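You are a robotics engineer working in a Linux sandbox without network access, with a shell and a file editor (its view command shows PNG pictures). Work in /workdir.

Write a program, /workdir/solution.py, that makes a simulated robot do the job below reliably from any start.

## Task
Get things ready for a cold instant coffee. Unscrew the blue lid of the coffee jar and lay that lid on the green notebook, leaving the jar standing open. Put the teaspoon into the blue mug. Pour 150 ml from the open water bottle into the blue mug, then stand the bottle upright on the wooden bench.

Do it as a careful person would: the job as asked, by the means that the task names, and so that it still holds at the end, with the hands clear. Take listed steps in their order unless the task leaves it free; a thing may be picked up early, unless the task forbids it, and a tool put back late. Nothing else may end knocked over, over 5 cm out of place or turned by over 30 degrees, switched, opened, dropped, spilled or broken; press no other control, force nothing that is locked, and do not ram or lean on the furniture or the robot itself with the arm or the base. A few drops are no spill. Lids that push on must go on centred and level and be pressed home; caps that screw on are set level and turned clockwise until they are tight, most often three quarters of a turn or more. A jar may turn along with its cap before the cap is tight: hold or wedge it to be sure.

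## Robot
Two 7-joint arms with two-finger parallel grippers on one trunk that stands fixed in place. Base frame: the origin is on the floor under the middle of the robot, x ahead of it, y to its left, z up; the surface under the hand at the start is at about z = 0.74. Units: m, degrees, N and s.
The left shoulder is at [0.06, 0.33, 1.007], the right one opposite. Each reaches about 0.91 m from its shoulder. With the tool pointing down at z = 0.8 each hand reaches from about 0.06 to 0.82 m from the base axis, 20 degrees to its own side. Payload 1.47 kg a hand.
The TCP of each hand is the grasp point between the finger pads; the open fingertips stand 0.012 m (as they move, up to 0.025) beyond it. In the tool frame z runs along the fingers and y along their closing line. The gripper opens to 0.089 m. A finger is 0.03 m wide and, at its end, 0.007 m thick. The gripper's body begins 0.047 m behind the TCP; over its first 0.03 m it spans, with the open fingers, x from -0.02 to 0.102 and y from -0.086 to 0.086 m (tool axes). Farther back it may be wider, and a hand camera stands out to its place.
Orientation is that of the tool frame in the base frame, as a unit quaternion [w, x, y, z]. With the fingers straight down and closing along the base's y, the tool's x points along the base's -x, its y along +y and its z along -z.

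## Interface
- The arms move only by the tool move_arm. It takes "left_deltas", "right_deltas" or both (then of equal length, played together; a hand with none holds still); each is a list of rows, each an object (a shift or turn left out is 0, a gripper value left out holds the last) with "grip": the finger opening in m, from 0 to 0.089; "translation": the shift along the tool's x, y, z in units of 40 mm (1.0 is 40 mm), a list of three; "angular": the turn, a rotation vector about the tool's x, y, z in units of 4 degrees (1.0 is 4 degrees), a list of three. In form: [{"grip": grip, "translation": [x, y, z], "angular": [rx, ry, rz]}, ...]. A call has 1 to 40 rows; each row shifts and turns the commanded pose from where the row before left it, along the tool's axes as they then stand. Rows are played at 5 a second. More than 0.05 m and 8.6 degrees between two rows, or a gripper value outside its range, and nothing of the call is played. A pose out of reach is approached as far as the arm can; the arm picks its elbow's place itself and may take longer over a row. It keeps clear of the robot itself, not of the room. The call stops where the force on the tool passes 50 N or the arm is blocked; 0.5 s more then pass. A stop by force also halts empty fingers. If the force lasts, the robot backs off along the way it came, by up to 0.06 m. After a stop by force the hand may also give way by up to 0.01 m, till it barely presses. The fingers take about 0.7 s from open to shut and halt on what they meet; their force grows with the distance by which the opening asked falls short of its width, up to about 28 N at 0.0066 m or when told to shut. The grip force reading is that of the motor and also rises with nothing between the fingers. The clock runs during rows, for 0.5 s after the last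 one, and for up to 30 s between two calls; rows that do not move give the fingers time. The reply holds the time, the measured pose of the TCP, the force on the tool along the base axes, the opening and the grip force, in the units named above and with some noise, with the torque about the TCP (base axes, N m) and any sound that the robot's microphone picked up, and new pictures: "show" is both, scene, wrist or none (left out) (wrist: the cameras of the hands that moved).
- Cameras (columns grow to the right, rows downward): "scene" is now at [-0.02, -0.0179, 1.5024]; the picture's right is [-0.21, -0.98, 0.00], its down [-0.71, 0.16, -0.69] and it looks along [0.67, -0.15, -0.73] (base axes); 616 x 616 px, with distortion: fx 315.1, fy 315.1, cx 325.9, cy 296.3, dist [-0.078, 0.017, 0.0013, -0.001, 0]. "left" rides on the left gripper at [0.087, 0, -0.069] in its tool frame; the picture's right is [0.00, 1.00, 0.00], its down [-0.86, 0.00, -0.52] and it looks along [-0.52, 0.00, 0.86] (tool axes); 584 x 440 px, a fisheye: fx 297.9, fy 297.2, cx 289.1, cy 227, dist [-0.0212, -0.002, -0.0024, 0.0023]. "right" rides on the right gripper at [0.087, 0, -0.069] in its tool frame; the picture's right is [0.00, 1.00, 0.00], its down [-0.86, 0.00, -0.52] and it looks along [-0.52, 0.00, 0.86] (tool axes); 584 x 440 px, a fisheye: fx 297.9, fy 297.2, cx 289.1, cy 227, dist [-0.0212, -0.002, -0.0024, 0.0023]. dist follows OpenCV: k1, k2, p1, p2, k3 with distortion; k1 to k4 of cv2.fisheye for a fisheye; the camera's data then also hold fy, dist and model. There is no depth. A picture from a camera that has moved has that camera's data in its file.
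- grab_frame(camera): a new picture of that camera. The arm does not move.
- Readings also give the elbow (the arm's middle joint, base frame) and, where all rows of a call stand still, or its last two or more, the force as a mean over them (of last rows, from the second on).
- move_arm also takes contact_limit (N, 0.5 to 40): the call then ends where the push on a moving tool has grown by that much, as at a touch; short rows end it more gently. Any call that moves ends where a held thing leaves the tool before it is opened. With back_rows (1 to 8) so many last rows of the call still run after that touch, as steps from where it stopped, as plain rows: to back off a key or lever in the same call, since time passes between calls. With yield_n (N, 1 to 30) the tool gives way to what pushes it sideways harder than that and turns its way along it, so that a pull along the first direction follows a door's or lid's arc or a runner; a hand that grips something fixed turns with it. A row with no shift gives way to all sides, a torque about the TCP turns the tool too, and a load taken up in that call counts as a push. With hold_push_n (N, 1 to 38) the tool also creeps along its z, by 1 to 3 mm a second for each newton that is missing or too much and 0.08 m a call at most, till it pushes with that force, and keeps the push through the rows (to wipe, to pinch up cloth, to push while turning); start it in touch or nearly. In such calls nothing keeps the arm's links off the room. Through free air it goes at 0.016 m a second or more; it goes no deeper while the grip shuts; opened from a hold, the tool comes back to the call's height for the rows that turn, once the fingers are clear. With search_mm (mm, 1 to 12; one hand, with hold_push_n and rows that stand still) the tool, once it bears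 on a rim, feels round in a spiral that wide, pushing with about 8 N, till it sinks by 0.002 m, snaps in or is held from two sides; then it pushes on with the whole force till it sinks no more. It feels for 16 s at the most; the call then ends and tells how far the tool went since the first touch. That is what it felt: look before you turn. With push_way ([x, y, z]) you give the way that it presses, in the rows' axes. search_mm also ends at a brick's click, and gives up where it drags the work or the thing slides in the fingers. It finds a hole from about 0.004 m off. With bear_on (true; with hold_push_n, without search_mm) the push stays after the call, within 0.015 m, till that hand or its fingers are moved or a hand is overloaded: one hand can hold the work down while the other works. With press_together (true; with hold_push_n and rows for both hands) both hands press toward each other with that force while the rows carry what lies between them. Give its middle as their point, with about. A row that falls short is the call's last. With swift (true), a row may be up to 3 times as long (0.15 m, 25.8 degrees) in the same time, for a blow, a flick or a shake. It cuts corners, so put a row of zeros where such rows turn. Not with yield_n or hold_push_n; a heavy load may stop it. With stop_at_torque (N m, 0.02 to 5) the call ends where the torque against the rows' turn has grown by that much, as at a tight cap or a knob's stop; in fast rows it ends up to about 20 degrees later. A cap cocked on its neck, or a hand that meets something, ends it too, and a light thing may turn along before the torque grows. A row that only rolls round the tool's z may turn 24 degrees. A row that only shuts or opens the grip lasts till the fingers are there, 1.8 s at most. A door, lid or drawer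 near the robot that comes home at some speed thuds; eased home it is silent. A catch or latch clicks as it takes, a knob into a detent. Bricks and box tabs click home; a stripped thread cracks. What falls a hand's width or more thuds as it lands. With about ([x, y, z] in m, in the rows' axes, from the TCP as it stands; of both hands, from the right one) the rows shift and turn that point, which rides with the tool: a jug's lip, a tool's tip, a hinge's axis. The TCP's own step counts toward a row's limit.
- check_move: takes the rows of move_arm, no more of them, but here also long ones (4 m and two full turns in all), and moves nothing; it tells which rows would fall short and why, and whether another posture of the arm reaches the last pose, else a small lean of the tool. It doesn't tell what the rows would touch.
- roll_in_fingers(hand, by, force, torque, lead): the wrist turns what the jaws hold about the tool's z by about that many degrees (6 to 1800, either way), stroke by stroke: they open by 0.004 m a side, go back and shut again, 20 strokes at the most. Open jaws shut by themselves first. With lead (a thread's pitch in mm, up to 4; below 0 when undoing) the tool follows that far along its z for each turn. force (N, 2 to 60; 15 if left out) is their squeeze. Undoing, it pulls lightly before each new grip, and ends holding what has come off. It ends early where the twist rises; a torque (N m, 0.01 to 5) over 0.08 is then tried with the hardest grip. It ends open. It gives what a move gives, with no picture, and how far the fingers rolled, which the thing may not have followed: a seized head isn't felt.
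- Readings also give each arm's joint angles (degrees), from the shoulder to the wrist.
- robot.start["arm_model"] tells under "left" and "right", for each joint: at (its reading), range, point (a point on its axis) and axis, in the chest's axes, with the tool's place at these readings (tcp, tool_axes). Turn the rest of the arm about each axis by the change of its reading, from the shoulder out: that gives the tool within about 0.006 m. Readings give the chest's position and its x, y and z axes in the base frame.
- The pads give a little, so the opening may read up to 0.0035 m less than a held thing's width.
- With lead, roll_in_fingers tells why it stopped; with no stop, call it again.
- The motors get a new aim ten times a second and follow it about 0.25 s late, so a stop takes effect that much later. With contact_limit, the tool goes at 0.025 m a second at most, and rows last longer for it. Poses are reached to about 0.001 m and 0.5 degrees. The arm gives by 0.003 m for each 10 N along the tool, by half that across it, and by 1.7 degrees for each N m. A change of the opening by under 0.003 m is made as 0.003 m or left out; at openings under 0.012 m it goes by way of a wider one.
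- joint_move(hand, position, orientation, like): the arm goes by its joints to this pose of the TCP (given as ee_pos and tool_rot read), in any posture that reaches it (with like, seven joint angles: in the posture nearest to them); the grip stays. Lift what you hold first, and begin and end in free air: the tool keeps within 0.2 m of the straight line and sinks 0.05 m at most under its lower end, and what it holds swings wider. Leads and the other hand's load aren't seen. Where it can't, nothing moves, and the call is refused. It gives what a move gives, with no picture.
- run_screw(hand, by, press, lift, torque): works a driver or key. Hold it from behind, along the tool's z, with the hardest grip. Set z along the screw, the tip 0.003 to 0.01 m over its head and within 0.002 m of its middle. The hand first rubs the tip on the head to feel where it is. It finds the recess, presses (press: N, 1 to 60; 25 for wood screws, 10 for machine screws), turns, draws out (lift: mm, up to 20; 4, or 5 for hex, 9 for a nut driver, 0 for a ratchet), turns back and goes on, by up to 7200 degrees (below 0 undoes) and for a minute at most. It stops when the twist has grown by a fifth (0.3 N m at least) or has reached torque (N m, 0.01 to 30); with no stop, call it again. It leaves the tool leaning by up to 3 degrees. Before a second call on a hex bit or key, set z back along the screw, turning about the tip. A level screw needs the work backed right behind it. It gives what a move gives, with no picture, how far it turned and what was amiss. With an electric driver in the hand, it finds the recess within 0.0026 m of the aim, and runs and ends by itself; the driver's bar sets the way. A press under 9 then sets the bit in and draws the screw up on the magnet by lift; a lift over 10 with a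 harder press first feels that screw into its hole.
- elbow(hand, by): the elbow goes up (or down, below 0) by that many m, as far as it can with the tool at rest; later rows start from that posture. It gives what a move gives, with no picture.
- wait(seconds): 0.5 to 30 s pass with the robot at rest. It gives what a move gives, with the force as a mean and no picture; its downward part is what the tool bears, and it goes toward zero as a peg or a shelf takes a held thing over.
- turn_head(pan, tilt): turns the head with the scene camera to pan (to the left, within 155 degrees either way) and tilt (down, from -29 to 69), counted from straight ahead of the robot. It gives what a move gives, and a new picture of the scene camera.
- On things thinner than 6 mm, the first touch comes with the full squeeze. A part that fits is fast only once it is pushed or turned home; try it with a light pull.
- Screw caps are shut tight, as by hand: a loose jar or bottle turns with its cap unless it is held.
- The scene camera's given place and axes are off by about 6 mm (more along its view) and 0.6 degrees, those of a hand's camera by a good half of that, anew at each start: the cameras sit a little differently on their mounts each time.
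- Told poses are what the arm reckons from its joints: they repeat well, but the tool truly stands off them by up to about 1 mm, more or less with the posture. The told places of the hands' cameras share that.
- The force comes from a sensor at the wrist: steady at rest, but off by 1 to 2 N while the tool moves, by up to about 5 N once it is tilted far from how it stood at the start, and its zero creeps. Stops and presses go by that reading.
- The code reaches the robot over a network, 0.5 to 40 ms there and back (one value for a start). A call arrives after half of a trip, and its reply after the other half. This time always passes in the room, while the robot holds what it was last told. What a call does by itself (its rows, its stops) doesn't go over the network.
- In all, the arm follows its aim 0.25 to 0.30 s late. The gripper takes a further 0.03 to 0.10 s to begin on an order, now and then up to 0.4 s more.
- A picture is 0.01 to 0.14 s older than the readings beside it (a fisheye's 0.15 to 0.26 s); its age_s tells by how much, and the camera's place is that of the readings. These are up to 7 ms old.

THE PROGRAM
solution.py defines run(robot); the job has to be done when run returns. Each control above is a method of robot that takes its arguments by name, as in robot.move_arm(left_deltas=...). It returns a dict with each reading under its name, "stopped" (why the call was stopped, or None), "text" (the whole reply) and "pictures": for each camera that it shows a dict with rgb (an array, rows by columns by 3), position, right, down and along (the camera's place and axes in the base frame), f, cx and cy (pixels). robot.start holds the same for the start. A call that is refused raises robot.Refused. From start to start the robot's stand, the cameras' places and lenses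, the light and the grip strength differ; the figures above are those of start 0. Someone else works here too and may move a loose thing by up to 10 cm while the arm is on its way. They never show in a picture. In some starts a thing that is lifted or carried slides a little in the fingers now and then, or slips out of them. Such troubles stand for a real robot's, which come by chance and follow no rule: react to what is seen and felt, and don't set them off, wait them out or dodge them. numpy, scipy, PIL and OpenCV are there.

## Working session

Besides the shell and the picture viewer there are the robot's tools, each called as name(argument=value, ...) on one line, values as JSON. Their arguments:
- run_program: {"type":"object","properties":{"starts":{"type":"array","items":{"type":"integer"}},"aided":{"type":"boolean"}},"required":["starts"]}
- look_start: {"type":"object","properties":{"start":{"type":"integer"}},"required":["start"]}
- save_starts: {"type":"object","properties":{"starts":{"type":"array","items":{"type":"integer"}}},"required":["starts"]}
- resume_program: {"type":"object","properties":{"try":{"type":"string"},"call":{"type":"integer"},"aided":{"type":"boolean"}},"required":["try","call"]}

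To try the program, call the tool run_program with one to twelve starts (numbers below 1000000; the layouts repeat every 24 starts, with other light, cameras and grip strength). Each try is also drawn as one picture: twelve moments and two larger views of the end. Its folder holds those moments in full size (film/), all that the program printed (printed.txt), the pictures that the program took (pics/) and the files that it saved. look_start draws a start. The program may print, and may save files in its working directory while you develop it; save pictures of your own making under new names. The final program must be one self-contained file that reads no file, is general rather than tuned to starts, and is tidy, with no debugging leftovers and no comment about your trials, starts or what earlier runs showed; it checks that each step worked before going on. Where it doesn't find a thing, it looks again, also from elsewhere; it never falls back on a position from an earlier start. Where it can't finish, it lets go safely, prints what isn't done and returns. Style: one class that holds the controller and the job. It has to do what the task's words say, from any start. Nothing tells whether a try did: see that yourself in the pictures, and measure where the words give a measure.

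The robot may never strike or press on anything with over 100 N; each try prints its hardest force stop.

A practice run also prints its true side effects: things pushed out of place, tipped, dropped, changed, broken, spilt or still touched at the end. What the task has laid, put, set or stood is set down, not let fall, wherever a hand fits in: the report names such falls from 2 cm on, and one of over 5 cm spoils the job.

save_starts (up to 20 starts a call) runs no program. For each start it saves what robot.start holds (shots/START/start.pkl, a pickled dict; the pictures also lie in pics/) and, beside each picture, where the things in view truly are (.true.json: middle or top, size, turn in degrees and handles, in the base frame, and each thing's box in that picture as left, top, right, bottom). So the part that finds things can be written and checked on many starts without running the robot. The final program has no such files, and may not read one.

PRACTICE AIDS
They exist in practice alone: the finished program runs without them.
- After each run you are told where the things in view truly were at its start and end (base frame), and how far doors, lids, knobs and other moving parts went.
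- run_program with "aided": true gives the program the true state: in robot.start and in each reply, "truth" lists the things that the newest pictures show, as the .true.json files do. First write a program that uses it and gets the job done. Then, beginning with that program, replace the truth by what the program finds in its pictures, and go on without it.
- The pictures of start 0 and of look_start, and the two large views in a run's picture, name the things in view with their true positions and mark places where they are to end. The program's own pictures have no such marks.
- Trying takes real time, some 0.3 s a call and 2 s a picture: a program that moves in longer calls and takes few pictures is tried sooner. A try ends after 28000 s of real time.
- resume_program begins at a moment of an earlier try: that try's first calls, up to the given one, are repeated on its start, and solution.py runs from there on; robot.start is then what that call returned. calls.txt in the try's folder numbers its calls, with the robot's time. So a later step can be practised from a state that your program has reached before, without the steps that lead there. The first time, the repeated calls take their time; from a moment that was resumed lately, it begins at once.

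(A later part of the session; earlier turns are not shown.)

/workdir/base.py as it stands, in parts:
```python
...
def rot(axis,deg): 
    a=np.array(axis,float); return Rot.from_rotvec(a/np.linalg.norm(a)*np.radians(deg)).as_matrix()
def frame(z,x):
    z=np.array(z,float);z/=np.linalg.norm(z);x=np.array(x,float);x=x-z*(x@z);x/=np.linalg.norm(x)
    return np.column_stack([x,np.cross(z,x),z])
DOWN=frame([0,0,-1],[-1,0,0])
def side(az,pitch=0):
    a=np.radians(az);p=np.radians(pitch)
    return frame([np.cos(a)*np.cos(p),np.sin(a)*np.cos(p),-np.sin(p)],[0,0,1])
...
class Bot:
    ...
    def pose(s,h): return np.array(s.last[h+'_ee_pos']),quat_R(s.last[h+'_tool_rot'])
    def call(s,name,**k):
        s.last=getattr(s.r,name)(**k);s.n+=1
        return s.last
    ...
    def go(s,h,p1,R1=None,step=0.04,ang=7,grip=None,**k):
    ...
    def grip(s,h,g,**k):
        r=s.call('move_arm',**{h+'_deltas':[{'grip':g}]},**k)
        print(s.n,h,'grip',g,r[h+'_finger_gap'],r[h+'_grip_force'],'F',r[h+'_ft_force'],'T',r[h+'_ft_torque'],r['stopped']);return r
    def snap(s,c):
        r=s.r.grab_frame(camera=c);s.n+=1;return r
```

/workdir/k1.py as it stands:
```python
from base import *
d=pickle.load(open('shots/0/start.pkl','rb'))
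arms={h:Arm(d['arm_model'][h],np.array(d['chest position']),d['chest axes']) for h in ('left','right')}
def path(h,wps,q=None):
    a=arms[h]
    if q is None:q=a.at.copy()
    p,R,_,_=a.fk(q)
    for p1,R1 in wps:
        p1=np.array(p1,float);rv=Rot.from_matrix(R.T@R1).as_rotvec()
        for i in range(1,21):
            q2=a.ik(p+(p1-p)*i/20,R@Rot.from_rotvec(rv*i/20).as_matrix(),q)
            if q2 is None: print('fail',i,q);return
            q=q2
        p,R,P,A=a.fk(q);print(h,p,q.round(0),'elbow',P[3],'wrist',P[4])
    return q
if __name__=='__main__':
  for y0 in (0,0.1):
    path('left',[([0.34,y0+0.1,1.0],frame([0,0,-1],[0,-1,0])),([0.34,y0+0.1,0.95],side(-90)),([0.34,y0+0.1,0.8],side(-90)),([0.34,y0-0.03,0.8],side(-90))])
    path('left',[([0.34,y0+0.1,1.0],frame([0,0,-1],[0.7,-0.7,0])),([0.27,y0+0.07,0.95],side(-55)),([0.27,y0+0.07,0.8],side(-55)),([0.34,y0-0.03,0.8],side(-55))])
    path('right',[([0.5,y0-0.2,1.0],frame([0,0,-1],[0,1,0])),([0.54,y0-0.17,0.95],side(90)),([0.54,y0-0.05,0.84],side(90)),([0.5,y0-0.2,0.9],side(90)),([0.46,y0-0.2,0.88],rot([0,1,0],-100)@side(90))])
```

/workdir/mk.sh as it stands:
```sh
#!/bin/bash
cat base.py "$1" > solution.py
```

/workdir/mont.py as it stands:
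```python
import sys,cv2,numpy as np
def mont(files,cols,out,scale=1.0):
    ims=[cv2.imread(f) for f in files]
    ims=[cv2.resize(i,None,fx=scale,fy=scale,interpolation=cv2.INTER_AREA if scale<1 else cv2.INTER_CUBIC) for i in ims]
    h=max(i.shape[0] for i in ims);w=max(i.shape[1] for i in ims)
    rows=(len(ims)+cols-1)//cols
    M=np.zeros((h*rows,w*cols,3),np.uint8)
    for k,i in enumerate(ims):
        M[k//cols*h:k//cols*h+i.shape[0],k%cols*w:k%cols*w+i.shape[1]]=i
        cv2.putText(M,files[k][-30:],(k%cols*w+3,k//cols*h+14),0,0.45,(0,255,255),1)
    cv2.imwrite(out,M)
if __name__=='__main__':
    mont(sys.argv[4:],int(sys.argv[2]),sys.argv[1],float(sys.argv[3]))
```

View /workdir/v/a.png

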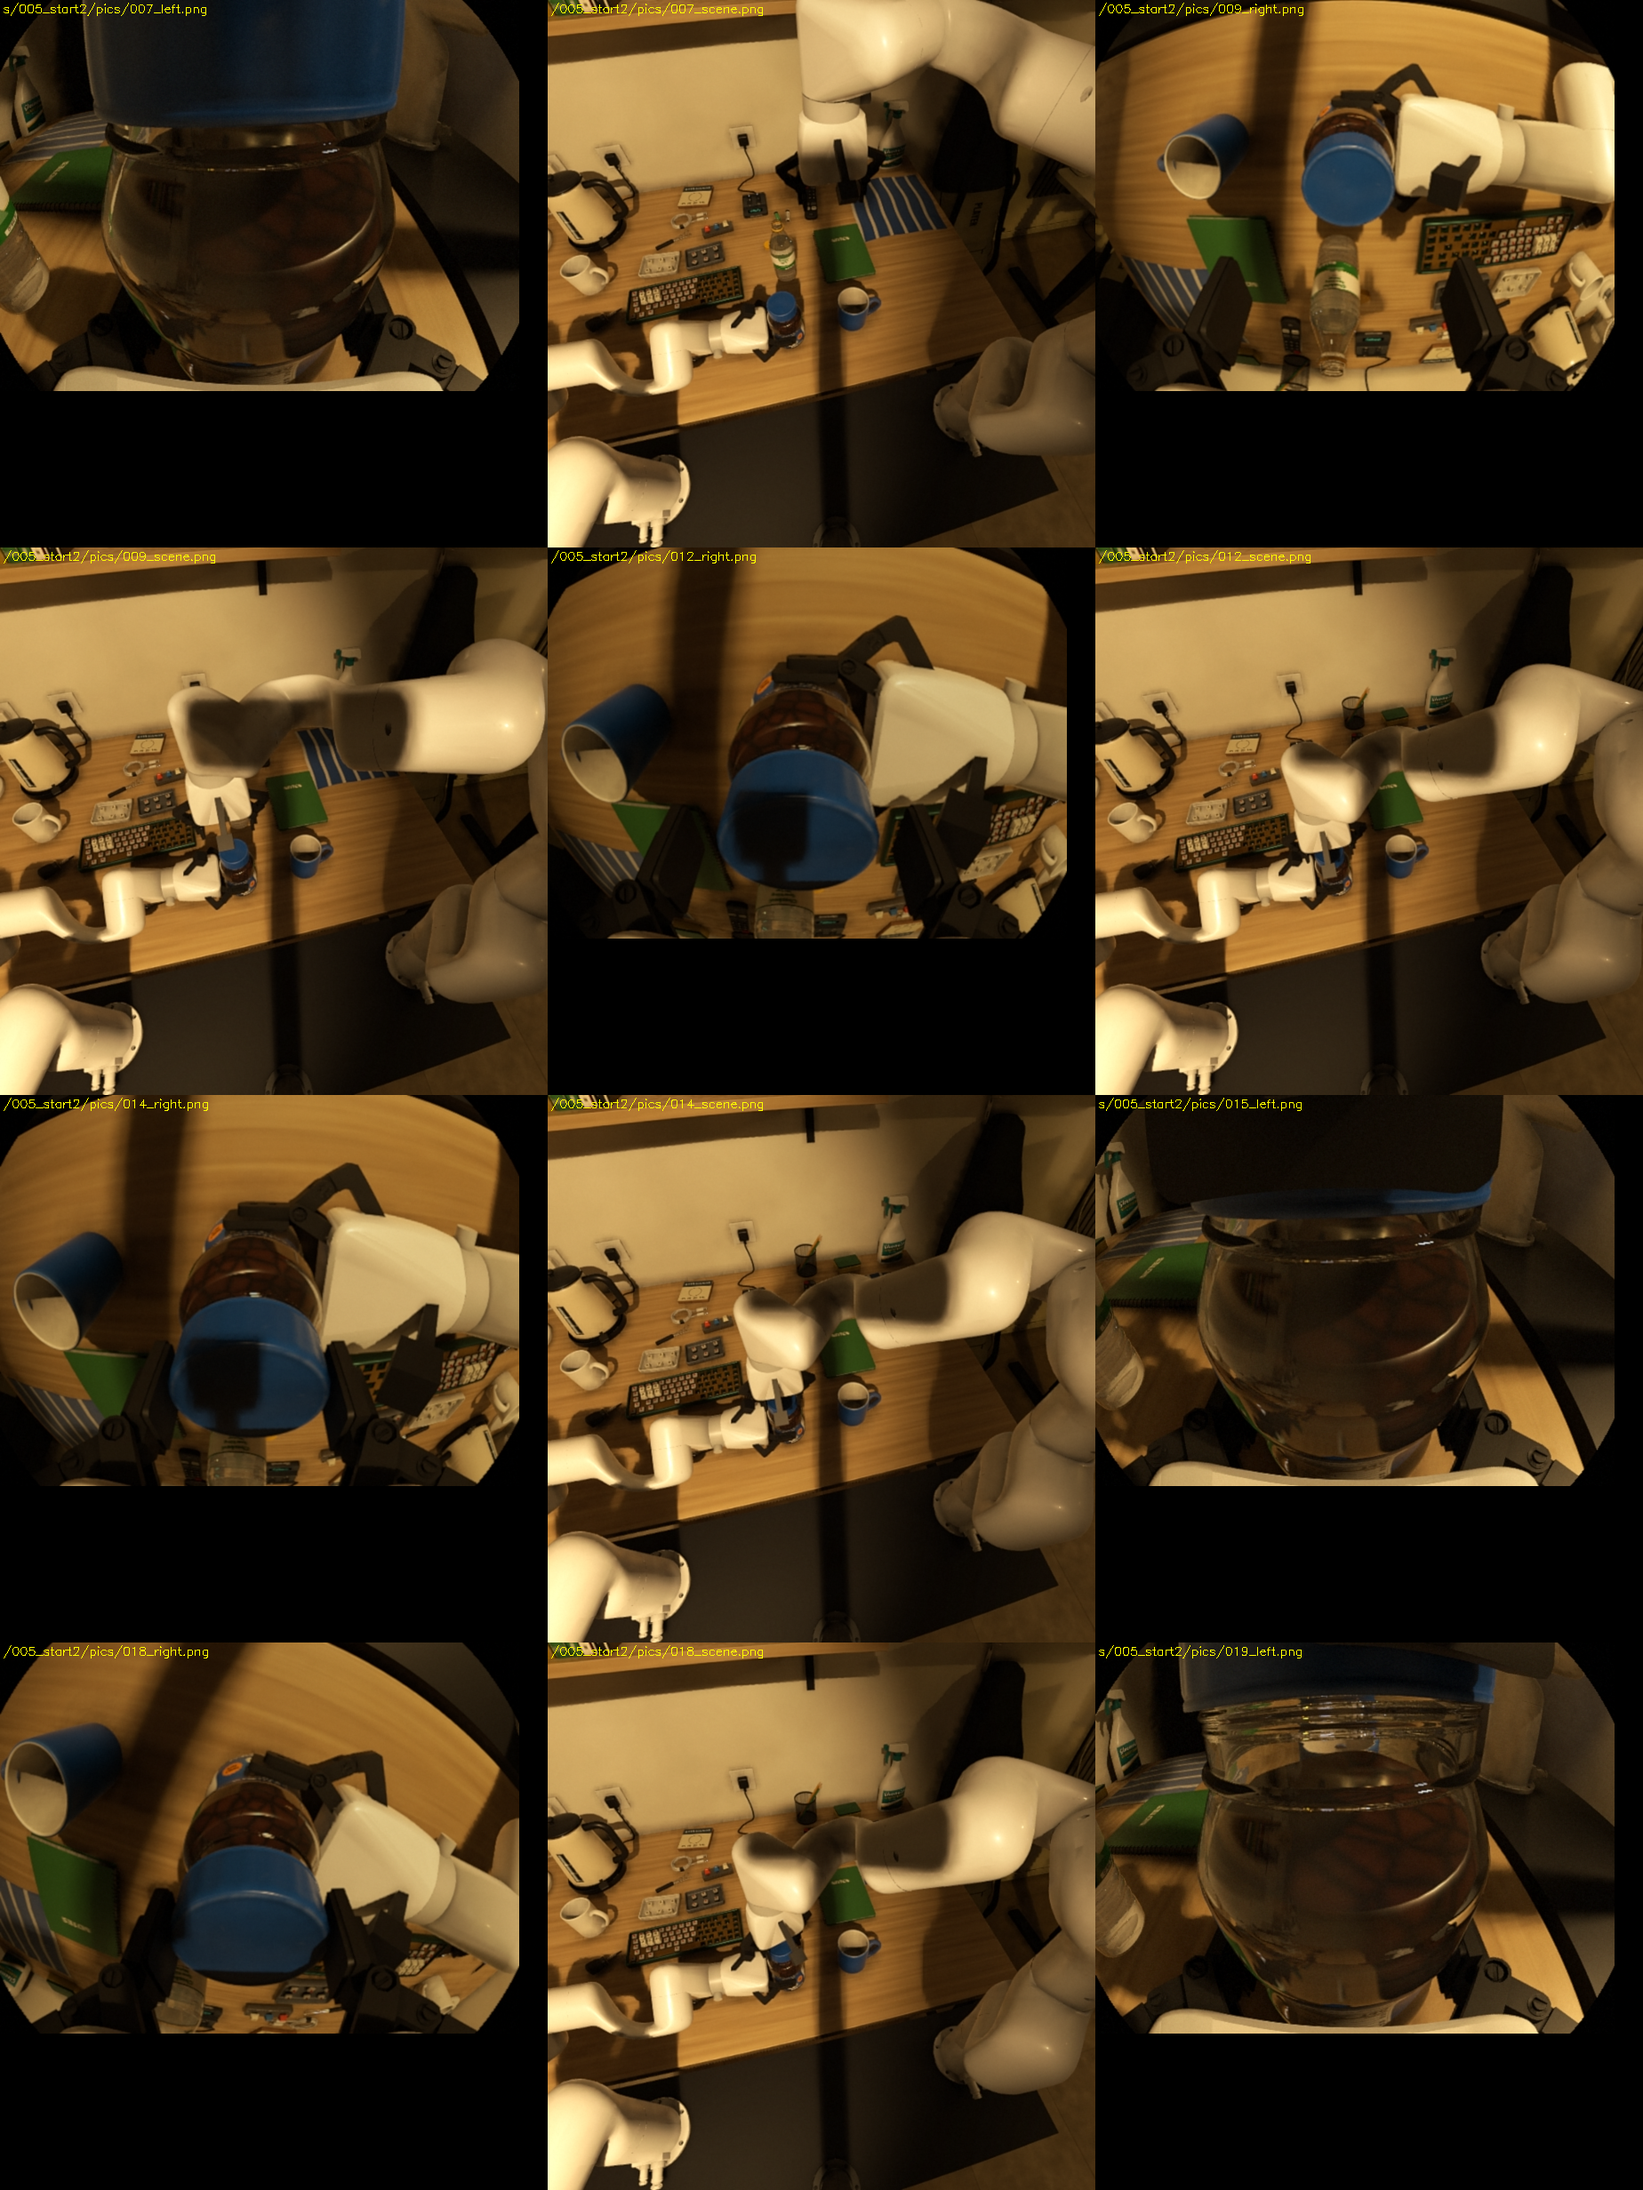

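```bash
cd /workdir; cat > e3.py <<'E'
def run(robot):
    b=Bot(robot)
    J=np.array([0.34,0.02,0]);N=np.array([0.60,J[1]-0.2,0.754]);M=np.array([0.35,J[1]-0.17,0]);SP=np.array([0.33,J[1]+0.18,0])
    def at(p,z,d=(0,0)):return np.array([p[0]+d[0],p[1]+d[1],z])
    def still(h,n=3,**k):
        r=b.call('move_arm',**{h+'_deltas':[{}]*n},**k);print('still',b.n,r[h+'_mean force'],r[h+'_ft_torque'],r[h+'_ee_pos']);return r
    b.go('right',at(J,0.94),step=0.01)
    b.go('right',at(J,1.0),DOWN)
    still('right')
    b.go('right',at(N,1.0,(-0.1,0)),DOWN)
    b.go('right',at(N,0.80),DOWN)
    still('right',show='wrist')
    b.go('right',at(N,0.765),DOWN,step=0.003,contact_limit=3)
    still('right',show='wrist')
    b.grip('right',0.085)
    b.go('right',at(N,0.9),DOWN)
    b.go('right',at(N,1.0,(-0.05,-0.2)),DOWN)
    S=side(-90,5)
    b.grip('left',0.089)
    b.go('left',at(J,0.80)-S[:,2]*0.09,S,step=0.02)
    b.go('left',at(J,0.95,(0,0.14)),S)
    al=35
    G=side(-90,90-al)
    tip=0.024
    # lowest finger corner on the handle
    low=G[:,2]*tip-G[:,0]*0.015
    P=at(SP,0.742,(0,0.045))-low
    print('P',P)
    b.go('left',P+[0,0,0.08],G,grip=0.03)
    still('left',show='both')
    b.go('left',P+[0,0,0.015],G)
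    still('left',show='wrist')
    r=b.go('left',P+[0,0,-0.01],G,step=0.002,contact_limit=3)
    still('left')
    p,_=b.pose('left')
    b.go('left',p+[0,0,0.003],G)
    b.grip('left',0.0)
    still('left',show='wrist')
    b.go('left',p+[0,0,0.03],G,step=0.01)
    r=still('left',show='wrist')
    print([t for t in r['truth'] if t['name']=='teaspoon'])
    b.go('left',p+[0,0,0.2],G)
    H=rot([1,0,0],65)@G
    b.go('left',at(SP,1.06,(0,-0.05)),H)
    r=still('left',show='both')
    print([t for t in r['truth'] if t['name']=='teaspoon'])
    tipv=rot([1,0,0],65)@(at(SP,0.748,(0,-0.07))-(p+[0,0,0.003]))
    print('tipv',tipv)
    b.go('left',at(M,0.94,(0,-0.018))-tipv,H)
    r=still('left',show='both')
    b.go('left',at(M,0.77,(0,-0.018))-tipv,H,step=0.02)
    r=still('left',show='both')
    print([t for t in r['truth'] if t['name']=='teaspoon'])
    b.go('left',at(M,0.735,(0,-0.018))-tipv,H,step=0.002,contact_limit=1.5)
    r=still('left',show='both')
    print([t for t in r['truth'] if t['name']=='teaspoon'])
    b.grip('left',0.03)
    r=still('left',show='both')
    print([t for t in r['truth'] if t['name']=='teaspoon'])
    p,_=b.pose('left')
    b.go('left',p-H[:,2]*0.05,H,step=0.01)
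    b.go('left',p-H[:,2]*0.05+[0,0,0.1],H)
    r=still('left',show='both')
    print([t for t in r['truth'] if t['name']=='teaspoon'])
E
./mk.sh e3.py
```

```text
(no output)
```

resume_program(try="005_start2", call=16, aided=true)

```text
start 2: the program ran to its end; ended at 116 s after 39 calls; force stops 0; side effects: none; picture: runs/006_start2/film.png
truly, at the start (base frame, m): coffee jar middle [0.34, 0.02, 0.821], turned -90.0 degrees; teaspoon middle [0.33, 0.2, 0.747], turned -90.0 degrees; mug middle [0.35, -0.168, 0.787], turned -90.0 degrees; water bottle middle [0.54, 0.0, 0.846], turned -90.0 degrees; work bench top [0.735, 0.22, 0.74], turned -90.0 degrees; lid middle [0.34, 0.02, 0.893], turned -90.0 degrees; half-built keyboard middle [0.525, 0.29, 0.75], turned -87.0 degrees; letter keycap middle [0.521, 0.361, 0.768], turned -90.0 degrees; letter keycap middle [0.52, 0.38, 0.768], turned -90.0 degrees; letter keycap middle [0.54, 0.367, 0.768], turned -90.0 degrees
truly, at the end (base frame, m): coffee jar middle [0.34, 0.02, 0.821], turned -90.0 degrees; teaspoon middle [0.412, 0.179, 0.747], turned -91.0 degrees; mug middle [0.35, -0.168, 0.787], turned -90.0 degrees; water bottle middle [0.54, 0.0, 0.846], turned -90.0 degrees; work bench top [0.735, 0.22, 0.74], turned -90.0 degrees; lid middle [0.601, -0.18, 0.767], turned -90.0 degrees; notebook middle [0.58, -0.18, 0.747], turned -90.0 degrees; dish cloth middle [0.761, -0.411, 0.741], its own corners [[0.606, -0.252, 0.741], [0.603, -0.555, 0.742], [0.907, -0.563, 0.741], [0.909, -0.261, 0.743]], 100% lying open; channel down button middle [0.785, -0.13, 0.757], slid to -0.0 (shut 0.0, open 0.002); channel up button middle [0.807, -0.133, 0.757], slid to -0.0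 (shut 0.0, open 0.002); lid middle [0.66, 0.04, 0.746], turned -90.0 degrees; volume down button middle [0.788, -0.108, 0.757], slid to -0.0 (shut 0.0, open 0.002); spray bottle trigger middle [0.985, -0.444, 0.965], turned to -0.0 degrees (shut 0.0, open 20.0); volume up button middle [0.81, -0.111, 0.757], slid to -0.0 (shut 0.0, open 0.002); channel nine button middle [0.837, -0.14, 0.757], slid to -0.0 (shut 0.0, open 0.002)
truly, parts that move: channel down button slides from 0 (shut) to 2 (open) mm: -0 at the start, -0 to -0 on the way, -0 at the end; volume down button slides from 0 (shut) to 2 (open) mm: -0 at the start, -0 to -0 on the way, -0 at the end; channel up button slides from 0 (shut) to 2 (open) mm: -0 at the start, -0 to -0 on the way, -0 at the end; volume up button slides from 0 (shut) to 2 (open) mm: -0 at the start, -0 to -0 on the way, -0 at the end; channel nine button slides from 0 (shut) to 2 (open) mm: -0 at the start, -0 to -0 on the way, -0 at the end; channel eight button slides from 0 (shut) to 2 (open) mm: -0 at the start, -0 to -0 on the way, -0 at the end; alt key socket slides from 0 (shut) to 0 (open) mm: -0 at the start, -0 to -0 on the way, -0 at the end; switch stem slides from 0 (shut) to 3 (open) mm: -0 at the start, -0 to -0 on the way, -0 at the end
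 [-0.16, -0.03, 0.03] gap 0.0 t 92.8
27 left at [0.3307 0.1499 1.0603] err [ 0.7 -0.1  0.3] 0.25 q [36.8, -13.4, 10.8, 116.3, -18.0, 99.0, -42.5] F [-0.2, -1.1, 0.6] T [0.09, -0.03, -0.02] gap 0.0 t 95.3
still 28 [-0.48, -0.98, 0.87] [0.06, -0.05, -0.03] [0.3305, 0.15, 1.0601]
[{'name': 'teaspoon', 'centre': [0.412, 0.179, 0.747], 'size': [0.14, 0.029, 0.014], 'yaw': -91.0, 'tilt': 18, 'foot_top_z': [0.736, 0.759], 'handles': [[0.412, 0.198, 0.747]]}]
tipv [-0.0004 -0.0275 -0.1157]
29 left at [ 0.3482 -0.1248  1.0559] err [-2.2 15.7  0.2] 0.28 q [60.8, 52.0, 15.7, 24.8, -27.2, 130.8, -29.4] F [-0.5, -0.9, 1.3] T [0.03, -0.07, -0.03] gap 0.0 t 99.0
still 30 [-0.34, -0.85, 1.07] [0.03, -0.04, -0.02] [0.3483, -0.1248, 1.0559]
31 left at [ 0.3507 -0.1398  0.8861] err [0.3 0.7 0.4] 0.0 q [53.4, 46.5, 18.4, 63.9, -23.6, 100.1, -18.5] F [-0.5, -1.0, 1.2] T [0.06, -0.07, -0.05] gap 0.0 t 102.6
still 32 [-0.29, -1.0, 0.86] [0.07, -0.04, -0.02] [0.3505, -0.1398, 0.8859]
[{'name': 'teaspoon', 'centre': [0.412, 0.179, 0.747], 'size': [0.14, 0.029, 0.014], 'yaw': -91.0, 'tilt': 18, 'foot_top_z': [0.736, 0.759], 'handles': [[0.412, 0.198, 0.747]]}]
33 left at [ 0.3505 -0.1401  0.8501] err [ 0.1  0.4 -0.6] 0.0 q [53.0, 48.2, 18.2, 66.9, -23.9, 95.6, -17.4] F [-0.4, -1.2, 1.3] T [0.06, -0.04, -0.02] gap 0.0 t 108.0
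still 34 [-0.4, -1.1, 1.07] [0.07, -0.04, -0.02] [0.3505, -0.1401, 0.8503]
[{'name': 'teaspoon', 'centre': [0.412, 0.179, 0.747], 'size': [0.14, 0.029, 0.014], 'yaw': -91.0, 'tilt': 18, 'foot_top_z': [0.736, 0.759], 'handles': [[0.412, 0.198, 0.747]]}]
35 left grip 0.03 0.03 0.4 F [-0.7, -1.8, 3.6] T [0.09, -0.04, -0.02] None
still 36 [-0.76, -1.89, 3.65] [0.1, -0.05, -0.03] [0.35, -0.1408, 0.8517]
[{'name': 'teaspoon', 'centre': [0.412, 0.179, 0.747], 'size': [0.14, 0.029, 0.014], 'yaw': -91.0, 'tilt': 18, 'foot_top_z': [0.736, 0.759], 'handles': [[0.412, 0.198, 0.747]]}]
37 left at [ 0.3514 -0.1649  0.8932] err [ 1.4  0.9 -1.8] 0.16 q [57.0, 53.5, 17.4, 50.2, -24.1, 106.1, -19.8] F [-0.3, -1.1, 0.6] T [0.1, -0.02, -0.02] gap 0.03 t 113.2
38 left at [ 0.3488 -0.1641  0.9719] err [ -1.2   1.7 -23.1] 0.25 q [63.5, 60.9, 11.2, 22.8, -23.0, 123.8, -26.8] F [-0.2, -1.0, 0.8] T [0.07, -0.03, -0.01] gap 0.03 t 114.5
still 39 [-0.23, -1.09, 0.83] [0.07, -0.02, -0.01] [0.3488, -0.1639, 0.9718]
[{'name': 'teaspoon', 'centre': [0.412, 0.179, 0.747], 'size': [0.14, 0.029, 0.014], 'yaw': -91.0, 'tilt': 18, 'foot_top_z': [0.736, 0.759], 'handles': [[0.412, 0.198, 0.747]]}]
```

```bash
cd /workdir; p=runs/006_start2/pics; cut -c1-260 runs/006_start2/printed.txt | head -36; ls $p/*.png | xargs -n1 basename | tr '\n' ' '; python3 mont.py v/a.png 3 1 $(ls $p/*_right.png $p/*_left.png | grep -v 000_ | head -n 20 | sort | sed -n 1,12p)
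```

```text
1 right at [0.3397 0.0204 0.9402] err [-0.3  0.4  0.2] 0.11 q [40.4, -2.3, 10.8, 124.0, 0.9, 58.4, -149.2] F [0.0, 0.2, -0.2] T [-0.02, 0.0, 0.0] gap 0.0655 t 56.5
2 right at [0.3405 0.0197 1.0001] err [ 0.5 -0.3  0.1] 0.58 q [39.4, -5.4, 11.2, 117.3, 1.4, 67.8, -130.3] F [-0.1, 0.2, -0.1] T [-0.04, -0.03, -0.01] gap 0.0655 t 57.7
still 3 [-0.08, 0.27, 0.09] [-0.03, -0.02, -0.01] [0.3403, 0.0197, 0.9997]
4 right at [ 0.4995 -0.1815  1.0013] err [-0.5 -1.5  1.3] 0.54 q [24.7, -2.3, -5.8, 113.9, -0.7, 68.3, -160.5] F [-0.2, 0.4, 0.0] T [-0.05, -0.03, -0.01] gap 0.0655 t 61.0
5 right at [ 0.599  -0.1787  0.7995] err [-1.   1.3 -0.5] 0.32 q [21.3, 29.4, -6.3, 106.4, 4.7, 44.4, -167.8] F [-0.3, 0.3, -0.2] T [-0.03, -0.05, -0.01] gap 0.0655 t 62.9
still 6 [-0.28, 0.23, -0.14] [-0.02, -0.05, -0.01] [0.599, -0.1788, 0.7995]
STOP stopped in row 10 (right hand): the force on the tool changed by as much as was asked; the commanded pose now lies on the row's line, as far along as the tool got
7 right at [ 0.6001 -0.1787  0.7785] err [ 0.1  1.3 13.5] 0.11 q [20.9, 31.8, -5.8, 106.4, 4.7, 42.0, -167.5] F [-0.8, 0.6, 1.2] T [-0.09, -0.06, -0.02] gap 0.0655 t 66.6
still 8 [-0.67, 0.6, 1.0] [-0.07, -0.04, -0.02] [0.6003, -0.1788, 0.7786]
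9 right grip 0.085 0.0847 0.0 F [-0.3, 0.5, 0.1] T [-0.07, -0.05, 0.0] None
10 right at [ 0.5996 -0.1807  0.8997] err [-0.4 -0.7 -0.3] 0.11 q [20.1, 20.7, -5.3, 101.4, 2.3, 57.9, -166.1] F [-0.5, 0.2, -0.5] T [-0.03, -0.07, 0.0] gap 0.0847 t 70.2
11 right at [ 0.5501 -0.3781  1.0016] err [0.1 1.9 1.6] 0.34 q [-77.4, 12.8, 77.7, 107.0, -13.5, 71.0, -175.5] F [-0.1, 0.7, 0.5] T [-0.09, -0.02, 0.0] gap 0.0847 t 72.1
12 left grip 0.089 0.0888 0.0 F [-0.7, 2.2, 0.5] T [0.04, 0.0, 0.11] None
13 left at [0.3394 0.1091 0.8079] err [-0.6 -0.6  0.1] 0.26 q [95.7, -75.2, -118.6, 156.2, 26.3, 26.0, -141.4] F [-0.4, 1.9, 0.5] T [0.05, -0.01, 0.06] gap 0.0888 t 74.7
14 left at [0.3402 0.1601 0.9497] err [ 0.2  0.1 -0.3] 0.44 q [67.4, -62.9, -87.1, 163.1, 30.6, 44.2, -121.2] F [-0.8, 1.9, 0.3] T [0.02, -0.01, 0.1] gap 0.0888 t 76.1
P [0.33   0.2465 0.7703]
15 left at [0.3295 0.2459 0.8501] err [-0.5 -0.6 -0.2] 0.35 q [44.0, -37.0, -55.1, 166.8, 8.9, 39.7, -100.9] F [-0.1, 1.2, -0.3] T [-0.16, -0.01, 0.02] gap 0.0295 t 78.3
still 16 [-0.08, 1.23, -0.44] [-0.19, 0.02, 0.0] [0.3297, 0.2458, 0.8505]
17 left at [0.3296 0.246  0.785 ] err [-0.4 -0.5 -0.3] 0.46 q [66.7, -27.3, -77.2, 167.4, 18.3, 25.8, -114.7] F [-0.2, 1.2, -0.4] T [-0.16, -0.01, 0.03] gap 0.0295 t 80.5
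still 18 [0.0, 1.13, -0.46] [-0.18, -0.01, 0.03] [0.3299, 0.2463, 0.785]
STOP stopped in row 10 (left hand): the force on the tool changed by as much as was asked; the commanded pose now lies on the row's line, as far along as the tool got
19 left at [0.3305 0.2465 0.769 ] err [0.5 0.  8.7] 0.28 q [75.9, -27.3, -86.8, 167.1, 20.3, 21.8, -118.2] F [0.1, 1.0, 0.0] T [-0.18, 0.0, 0.02] gap 0.0295 t 84.2
still 20 [0.11, 1.06, -0.21] [-0.17, 0.02, 0.0] [0.3304, 0.2465, 0.769]
21 left at [0.3303 0.2462 0.7714] err [-0.1 -0.3 -0.6] 0.47 q [74.2, -27.0, -84.5, 167.4, 20.0, 22.0, -117.4] F [-0.2, 1.3, -0.7] T [-0.21, -0.03, 0.03] gap 0.0295 t 86.2
22 left grip 0.0 0.0 21.9 F [-0.3, 1.2, -0.6] T [-0.2, -0.04, 0.04] None
still 23 [-0.14, 1.16, -0.61] [-0.19, -0.02, 0.03] [0.3302, 0.2462, 0.7714]
24 left at [0.3305 0.2468 0.7991] err [0.1 0.3 0.1] 0.12 q [59.6, -28.9, -70.6, 167.6, 16.1, 28.5, -111.9] F [-0.1, 1.1, -0.6] T [-0.18, -0.01, 0.01] gap 0.0 t 89.8
still 25 [-0.14, 1.13, -0.69] [-0.2, -0.03, 0.02] [0.3306, 0.2468, 0.799]
[{'name': 'teaspoon', 'centre': [0.412, 0.179, 0.747], 'size': [0.14, 0.029, 0.014], 'yaw': -91.0, 'tilt': 18, 'foot_top_z': [0.736, 0.759], 'handles': [[0.412, 0.198, 0.747]]}]
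26 left at [0.3303 0.2473 0.9695] err [-0.1  0.8  0.5] 0.35 q [34.5, -49.6, -38.5, 156.5, 7.7, 62.2, -87.1] F [-0.3, 0.8, -0.7] T [-0.16, -0.03, 0.03] gap 0.0 t 92.8
27 left at [0.3307 0.1499 1.0603] err [ 0.7 -0.1  0.3] 0.25 q [36.8, -13.4, 10.8, 116.3, -18.0, 99.0, -42.5] F [-0.2, -1.1, 0.6] T [0.09, -0.03, -0.02] gap 0.0 t 95.3
still 28 [-0.48, -0.98, 0.87] [0.06, -0.05, -0.03] [0.3305, 0.15, 1.0601]
[{'name': 'teaspoon', 'centre': [0.412, 0.179, 0.747], 'size': [0.14, 0.029, 0.014], 'yaw': -91.0, 'tilt': 18, 'foot_top_z': [0.736, 0.759], 'handles': [[0.412, 0.198, 0.747]]}]
tipv [-0.0004 -0.0275 -0.1157]
29 left at [ 0.3482 -0.1248  1.0559] err [-2.2 15.7  0.2] 0.28 q [60.8, 52.0, 15.7, 24.8, -27.2, 130.8, -29.4] F [-0.5, -0.9, 1.3] T [0.03, -0.07, -0.03] gap 0.0 t 99.0
still 30 [-0.34, -0.85, 1.07] [0.03, -0.04, -0.02] [0.3483, -0.1248, 1.0559]
021_right.png 021_scene.png 028_right.png 031_right.png 041_left.png 041_scene.png 043_left.png 049_left.png 051_left.png 055_left.png 055_scene.png 057_left.png 057_scene.png 059_left.png 059_scene.png 061_left.png 061_scene.png 063_left.png 063_scene.png 066_left.png 066_scene.png 
```

View /workdir/v/a.png

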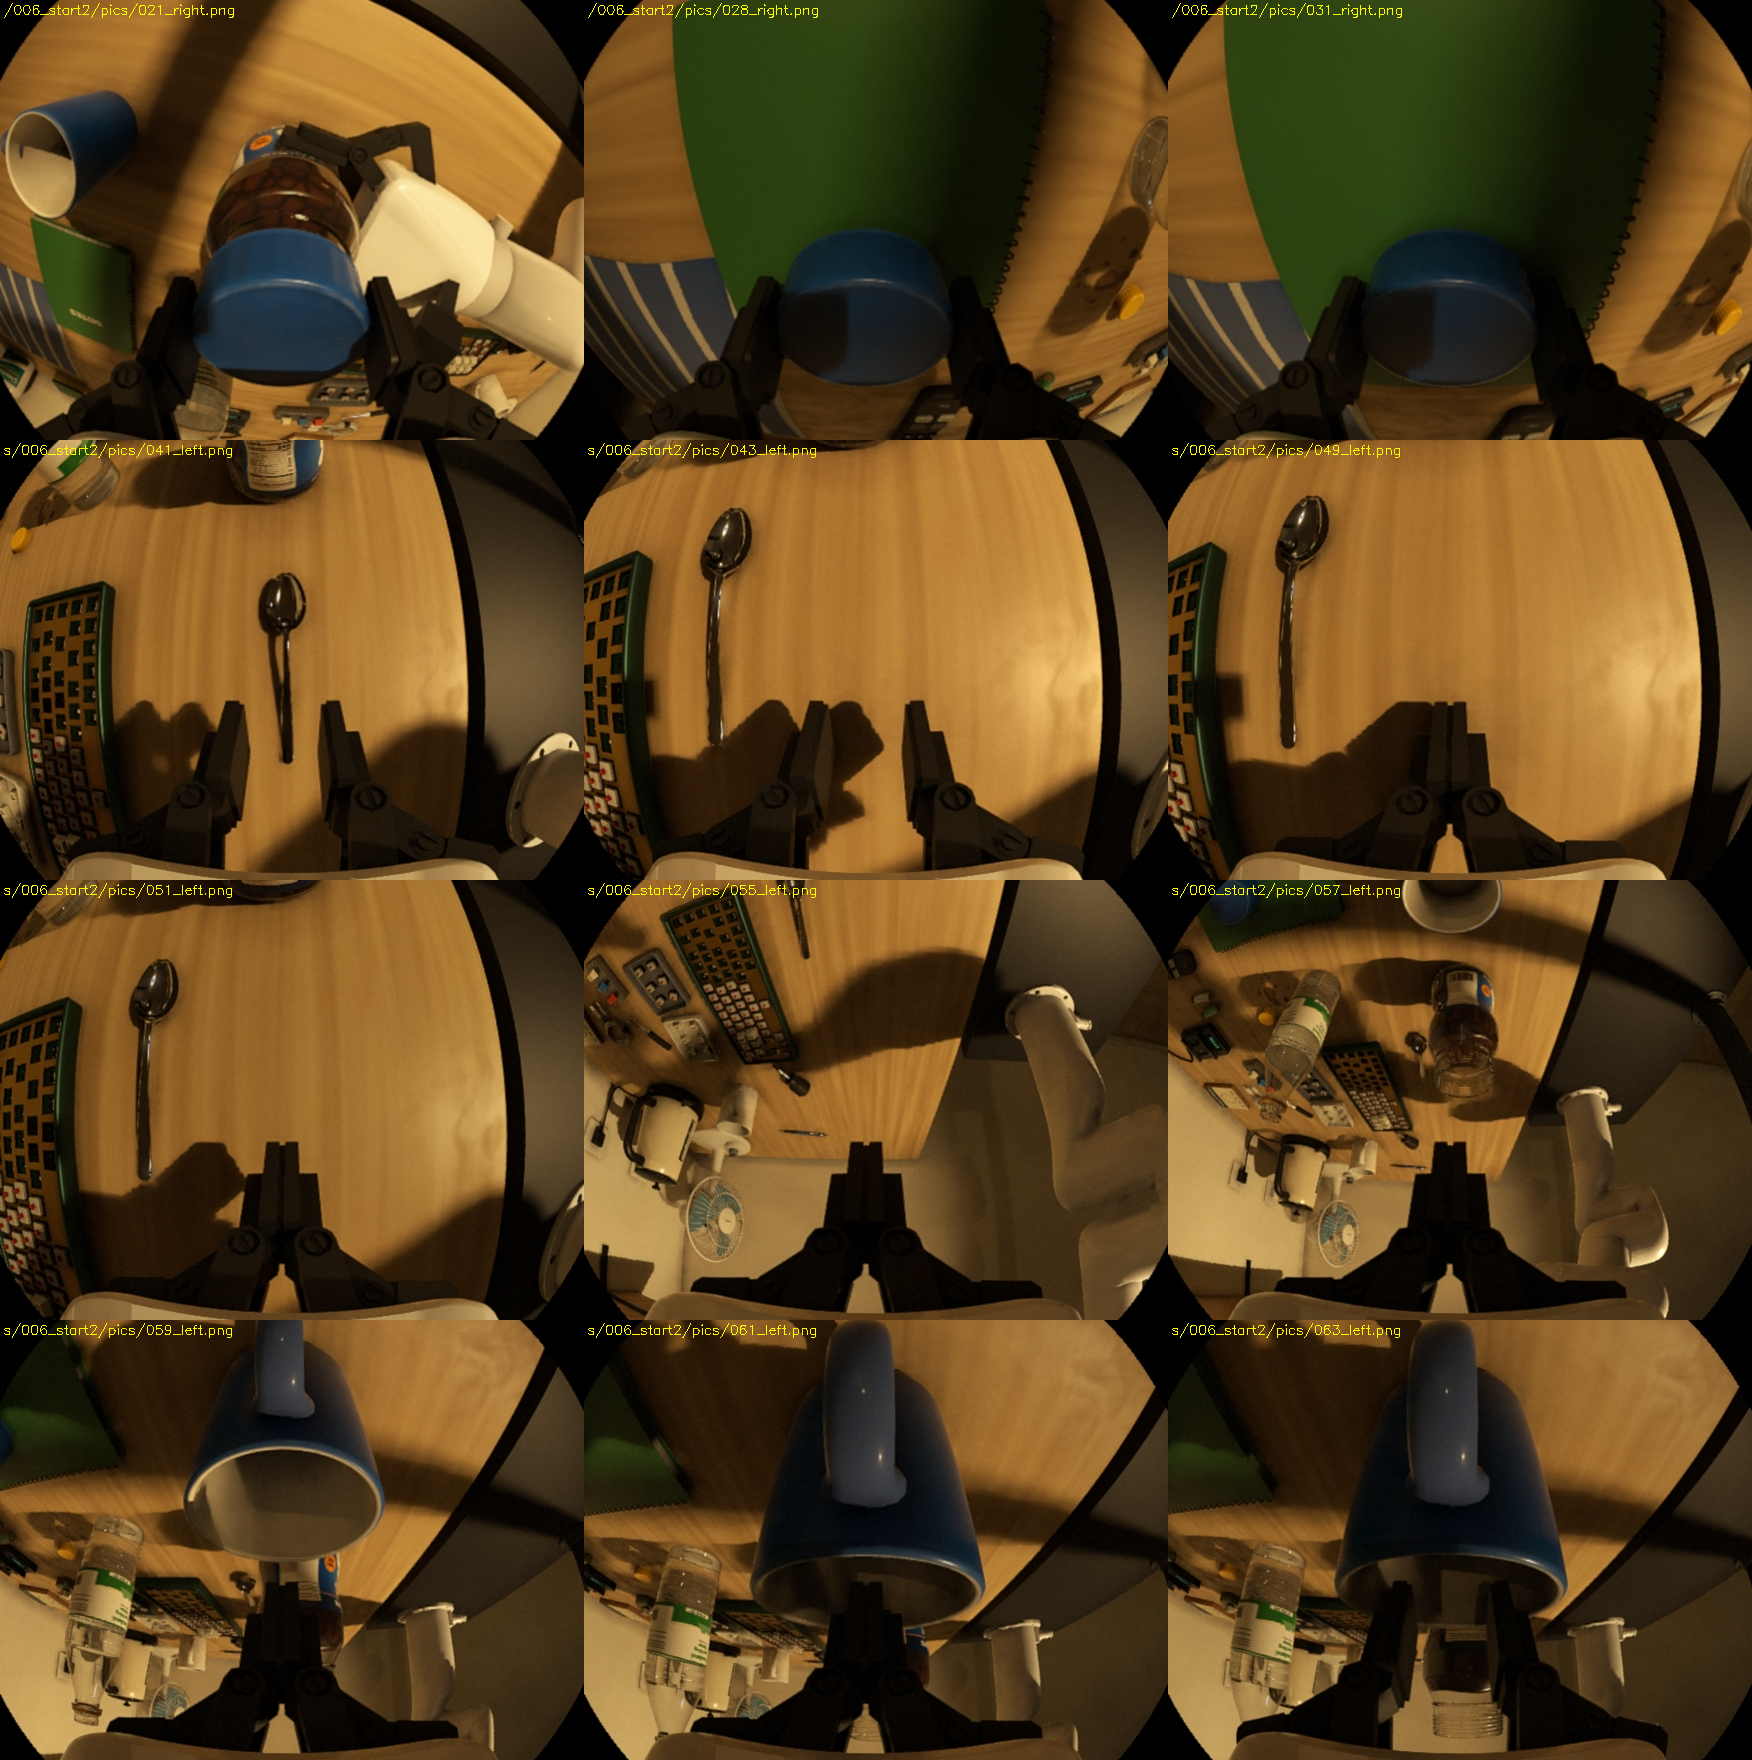

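```bash
cd /workdir; tail -3 runs/006_start2/calls.txt; cat > k2.py <<'E'
from k1 import *
def pourpose(M,paz,th,G,lipz,back=0.013):
    # G: tool pose in bottle frame (origin at mouth centre, z up, x pour dir)
    Rb=rot([0,0,1],paz)@rot([0,1,0],th)
    d=np.array([np.cos(np.radians(paz)),np.sin(np.radians(paz)),0])
    lip=np.array([M[0],M[1],lipz])-d*back
    mouth=lip-Rb@np.array([0.011,0,0])
    return mouth+Rb@G[0],Rb@G[1]
for y0 in (0,0.1):
  for pitch in (10,):
   for paz in (0,30,50,70,90):
    print('y0',y0,'pitch',pitch,'paz',paz)
    G=(np.array([0,0,-0.123]),side(90,pitch))
    M=[0.35,y0-0.2]
    S=side(90,pitch)
    path('right',[([0.5,y0-0.2,1.0],frame([0,0,-1],[0,1,0])),([0.54,y0-0.17,0.95],S),([0.54,y0-0.05,0.83],S),pourpose(M,paz,0,G,1.1,0.1),pourpose(M,paz,50,G,0.9),pourpose(M,paz,95,G,0.86)])
E
python3 k2.py | awk '/^y0/{print;n=0;next}{n++; if(n>2)print}'
```

```text
53 113.2 s move_arm
54 114.5 s move_arm
55 115.7 s move_arm
y0 0 pitch 10 paz 0
right [ 0.5399 -0.05    0.83  ] [  31.   41.  -28.  115.  102.   93. -151.] elbow [ 0.2692 -0.2345  1.196 ] wrist [ 0.5029 -0.2815  0.9382]
right [ 0.239 -0.2    0.977] [   4.  -46.  -42.  174.   42.   85. -129.] elbow [-0.1201 -0.3764  1.2396] wrist [ 0.1804 -0.4346  1.0675]
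right [ 0.2357 -0.2     0.8294] [  20.   25.  -43.  159.   62.  100. -135.] elbow [ 0.2214 -0.3099  1.2563] wrist [ 0.2747 -0.4336  0.9321]
right [ 0.2154 -0.2     0.8816] [ 24.  19. -52. 161.  55. 107. -88.] elbow [ 0.1926 -0.3152  1.2731] wrist [ 0.2623 -0.4434  0.9538]
y0 0 pitch 10 paz 30
right [ 0.5399 -0.05    0.83  ] [  31.   41.  -28.  115.  102.   93. -151.] elbow [ 0.2692 -0.2345  1.196 ] wrist [ 0.5029 -0.2815  0.9382]
right [ 0.2539 -0.2555  0.977 ] [  25.   -5.  -50.  143.   35.  111. -155.] elbow [ 0.0855 -0.3628  1.3018] wrist [ 0.3414 -0.4717  1.0876]
right [ 0.2509 -0.2571  0.8293] [  24.   38.  -42.  134.   43.  111. -138.] elbow [ 0.2685 -0.2774  1.2128] wrist [ 0.4043 -0.4378  0.9316]
right [ 0.2335 -0.2673  0.8817] [ 31.  40. -52. 134.  38. 124. -99.] elbow [ 0.2644 -0.2546  1.2098] wrist [ 0.4066 -0.4456  0.9517]
y0 0 pitch 10 paz 50
right [ 0.5399 -0.05    0.83  ] [  31.   41.  -28.  115.  102.   93. -151.] elbow [ 0.2692 -0.2345  1.196 ] wrist [ 0.5029 -0.2815  0.9382]
right [ 0.2787 -0.285   0.977 ] [  24.   15.  -44.  125.   28.  125. -170.] elbow [ 0.1771 -0.3171  1.2804] wrist [ 0.4466 -0.4426  1.0936]
right [ 0.2764 -0.2876  0.8293] [  27.   46.  -41.  118.   32.  117. -142.] elbow [ 0.2887 -0.2516  1.1805] wrist [ 0.4857 -0.4     0.9305]
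right [ 0.2635 -0.3031  0.8817] [  36.   51.  -52.  117.   27.  130. -108.] elbow [ 0.2862 -0.2193  1.1656] wrist [ 0.4931 -0.401   0.9477]
y0 0 pitch 10 paz 70
right [ 0.5399 -0.05    0.83  ] [  31.   41.  -28.  115.  102.   93. -151.] elbow [ 0.2692 -0.2345  1.196 ] wrist [ 0.5029 -0.2815  0.9382]
fail 19 [  13.0108   27.2067  -24.637   106.5929   24.9239  128.7301 -172.    ]
y0 0 pitch 10 paz 90
right [ 0.5399 -0.05    0.83  ] [  31.   41.  -28.  115.  102.   93. -151.] elbow [ 0.2692 -0.2345  1.196 ] wrist [ 0.5029 -0.2815  0.9382]
right [ 0.35  -0.311  0.977] [  -9.   32.   13.   94.    1.  134. -172.] elbow [ 0.2571 -0.3496  1.2291] wrist [ 0.5799 -0.3214  1.094 ]
right [ 0.3499 -0.3143  0.8294] [   4.   50.    2.   93.   -3.  121. -130.] elbow [ 0.3161 -0.3102  1.1572] wrist [ 0.5844 -0.2815  0.9325]
right [ 0.35   -0.3346  0.8817] [ 14.  49. -11.  91.  -5. 131. -96.] elbow [ 0.3092 -0.2787  1.1613] wrist [ 0.5915 -0.277   0.9525]
y0 0.1 pitch 10 paz 0
right [0.5399 0.05   0.83  ] [  35.   42.  -20.  111.  109.   82. -148.] elbow [ 0.26   -0.2093  1.1914] wrist [ 0.4998 -0.1818  0.9364]
fail 20 [  26.6983  -43.8005  -24.4314  177.638    77.2224   64.9476 -134.1718]
y0 0.1 pitch 10 paz 30
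right [0.5399 0.05   0.83  ] [  35.   42.  -20.  111.  109.   82. -148.] elbow [ 0.26   -0.2093  1.1914] wrist [ 0.4998 -0.1818  0.9364]
right [ 0.2539 -0.1555  0.977 ] [  28.  -11.  -37.  151.   50.  100. -147.] elbow [ 0.0605 -0.3651  1.3027] wrist [ 0.3337 -0.3773  1.0824]
right [ 0.2509 -0.1572  0.8293] [  29.   31.  -32.  140.   55.  104. -128.] elbow [ 0.2381 -0.2632  1.2359] wrist [ 0.3939 -0.3458  0.9323]
right [ 0.2335 -0.1673  0.8817] [ 33.  28. -39. 141.  51. 114. -84.] elbow [ 0.223  -0.2628  1.2468] wrist [ 0.3912 -0.3585  0.9539]
y0 0.1 pitch 10 paz 50
right [0.5399 0.05   0.83  ] [  35.   42.  -20.  111.  109.   82. -148.] elbow [ 0.26   -0.2093  1.1914] wrist [ 0.4998 -0.1818  0.9364]
right [ 0.2787 -0.185   0.977 ] [  29.    9.  -34.  130.   40.  117. -158.] elbow [ 0.152  -0.3125  1.2896] wrist [ 0.4372 -0.355   1.0893]
right [ 0.2764 -0.1876  0.8293] [  32.   40.  -32.  122.   42.  113. -130.] elbow [ 0.265  -0.2369  1.2017] wrist [ 0.477  -0.3133  0.9324]
right [ 0.2635 -0.2031  0.8817] [ 38.  41. -41. 121.  39. 126. -90.] elbow [ 0.2556 -0.2206  1.2028] wrist [ 0.4816 -0.3211  0.9536]
y0 0.1 pitch 10 paz 70
right [0.5399 0.05   0.83  ] [  35.   42.  -20.  111.  109.   82. -148.] elbow [ 0.26   -0.2093  1.1914] wrist [ 0.4998 -0.1818  0.9364]
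right [ 0.312  -0.2043  0.977 ] [  28.   24.  -29.  110.   30.  129. -168.] elbow [ 0.2129 -0.2759  1.2566] wrist [ 0.5229 -0.2978  1.0931]
right [ 0.3108 -0.2075  0.8293] [  35.   49.  -31.  104.   31.  122. -135.] elbow [ 0.2827 -0.2093  1.1633] wrist [ 0.5437 -0.2508  0.9321]
right [ 0.304  -0.2264  0.8817] [  42.   53.  -43.  102.   27.  134. -100.] elbow [ 0.2729 -0.1832  1.1543] wrist [ 0.5515 -0.25    0.9513]
y0 0.1 pitch 10 paz 90
right [0.5399 0.05   0.83  ] [  35.   42.  -20.  111.  109.   82. -148.] elbow [ 0.26   -0.2093  1.1914] wrist [ 0.4998 -0.1818  0.9364]
right [ 0.35  -0.211  0.977] [  20.   34.  -11.   91.   17.  135. -172.] elbow [ 0.2566 -0.2695  1.2221] wrist [ 0.5799 -0.2214  1.094 ]
right [ 0.3499 -0.2144  0.8294] [  30.   55.  -20.   87.   15.  126. -135.] elbow [ 0.2999 -0.2101  1.136 ] wrist [ 0.5835 -0.175   0.9321]
right [ 0.35   -0.2345  0.8817] [  39.   57.  -32.   85.   13.  137. -103.] elbow [ 0.2878 -0.182   1.1285] wrist [ 0.59   -0.1684  0.9502]
```

```bash
cd /workdir; cat >> base.py <<'E'
def pourpose(M,paz,th,G,lipz,back=0.013):
    Rb=rot([0,0,1],paz)@rot([0,1,0],th)
    d=np.array([np.cos(np.radians(paz)),np.sin(np.radians(paz)),0])
    lip=np.array([M[0],M[1],lipz])-d*back
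    mouth=lip-Rb@np.array([0.011,0,0])
    return mouth+Rb@G[0],Rb@G[1]
def at(p,z,d=(0,0)):return np.array([p[0]+d[0],p[1]+d[1],z])
def still(b,h,n=3,**k):
    r=b.call('move_arm',**{h+'_deltas':[{}]*n},**k);print('still',b.n,r['time'],r[h+'_mean force'],r[h+'_ft_torque'],r[h+'_ee_pos']);return r
def weigh(b,h,s=2):
    r=b.call('wait',seconds=s);print('weigh',b.n,r['time'],r[h+'_mean force'],r[h+'_ft_torque'],r[h+'_finger_gap'],[(k,v) for k,v in r.items() if 'sound' in k or 'hear' in k]);return r
def follow(b,h,poses,start,**k):
    rows=[];p,R=start
    for p1,R1 in poses:
        rows+=b.rows(p,R,p1,R1);p,R=p1,R1
    r=b.call('move_arm',**{h+'_deltas':rows},**k)
    if r['stopped']:print('STOP',r['stopped'])
    return r
E
cat > e4.py <<'E'
def run(robot):
    b=Bot(robot)
    B=np.array([0.54,0.0,0]);M=np.array([0.35,-0.15,0])
    b.go('left',[0.35,0.15,1.05],side(-90,59),grip=0.089)
    b.go('right',[0.54,-0.25,1.0],side(90,80),grip=0.089)
    S=side(90,10)
    b.go('right',at(B,0.93,(0,-0.12)),S)
    b.go('right',at(B,0.83)-S[:,2]*0.10,S)
    r=still(b,'right',show='wrist');print([t for t in r['truth'] if t['name']=='water bottle'])
    b.go('right',at(B,0.83),S,step=0.015)
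    r=still(b,'right',show='wrist');print([t for t in r['truth'] if t['name']=='water bottle'])
    for _ in range(3):weigh(b,'right')
    b.grip('right',0.0)
    weigh(b,'right')
    b.go('right',at(B,0.85),S,step=0.005)
    for _ in range(4):weigh(b,'right')
    r=still(b,'right',show='wrist')
    b.go('right',at(B,0.96),S,step=0.02)
    weigh(b,'right')
    G=(np.array([0,0,-0.123]),S)
    paz=35
    p,R=pourpose(M,paz,0,G,1.083,0.1)
    b.go('right',at(M,0.96,(0.05,-0.1)),S,step=0.02)
    b.go('right',p,R,step=0.02,ang=4)
    weigh(b,'right')
    p,R=pourpose(M,paz,45,G,0.94,0.02)
    b.go('right',p,R,step=0.015,ang=3)
    p,R=pourpose(M,paz,45,G,0.885)
    b.go('right',p,R,step=0.015,ang=3)
    b.go('left',at(M,0.99,(0.03,0.11)),side(-90,59))
    still(b,'left',show='both')
    for _ in range(3):weigh(b,'right')
    b.snap('right')
E
./mk.sh e4.py
```

```text
(no output)
```

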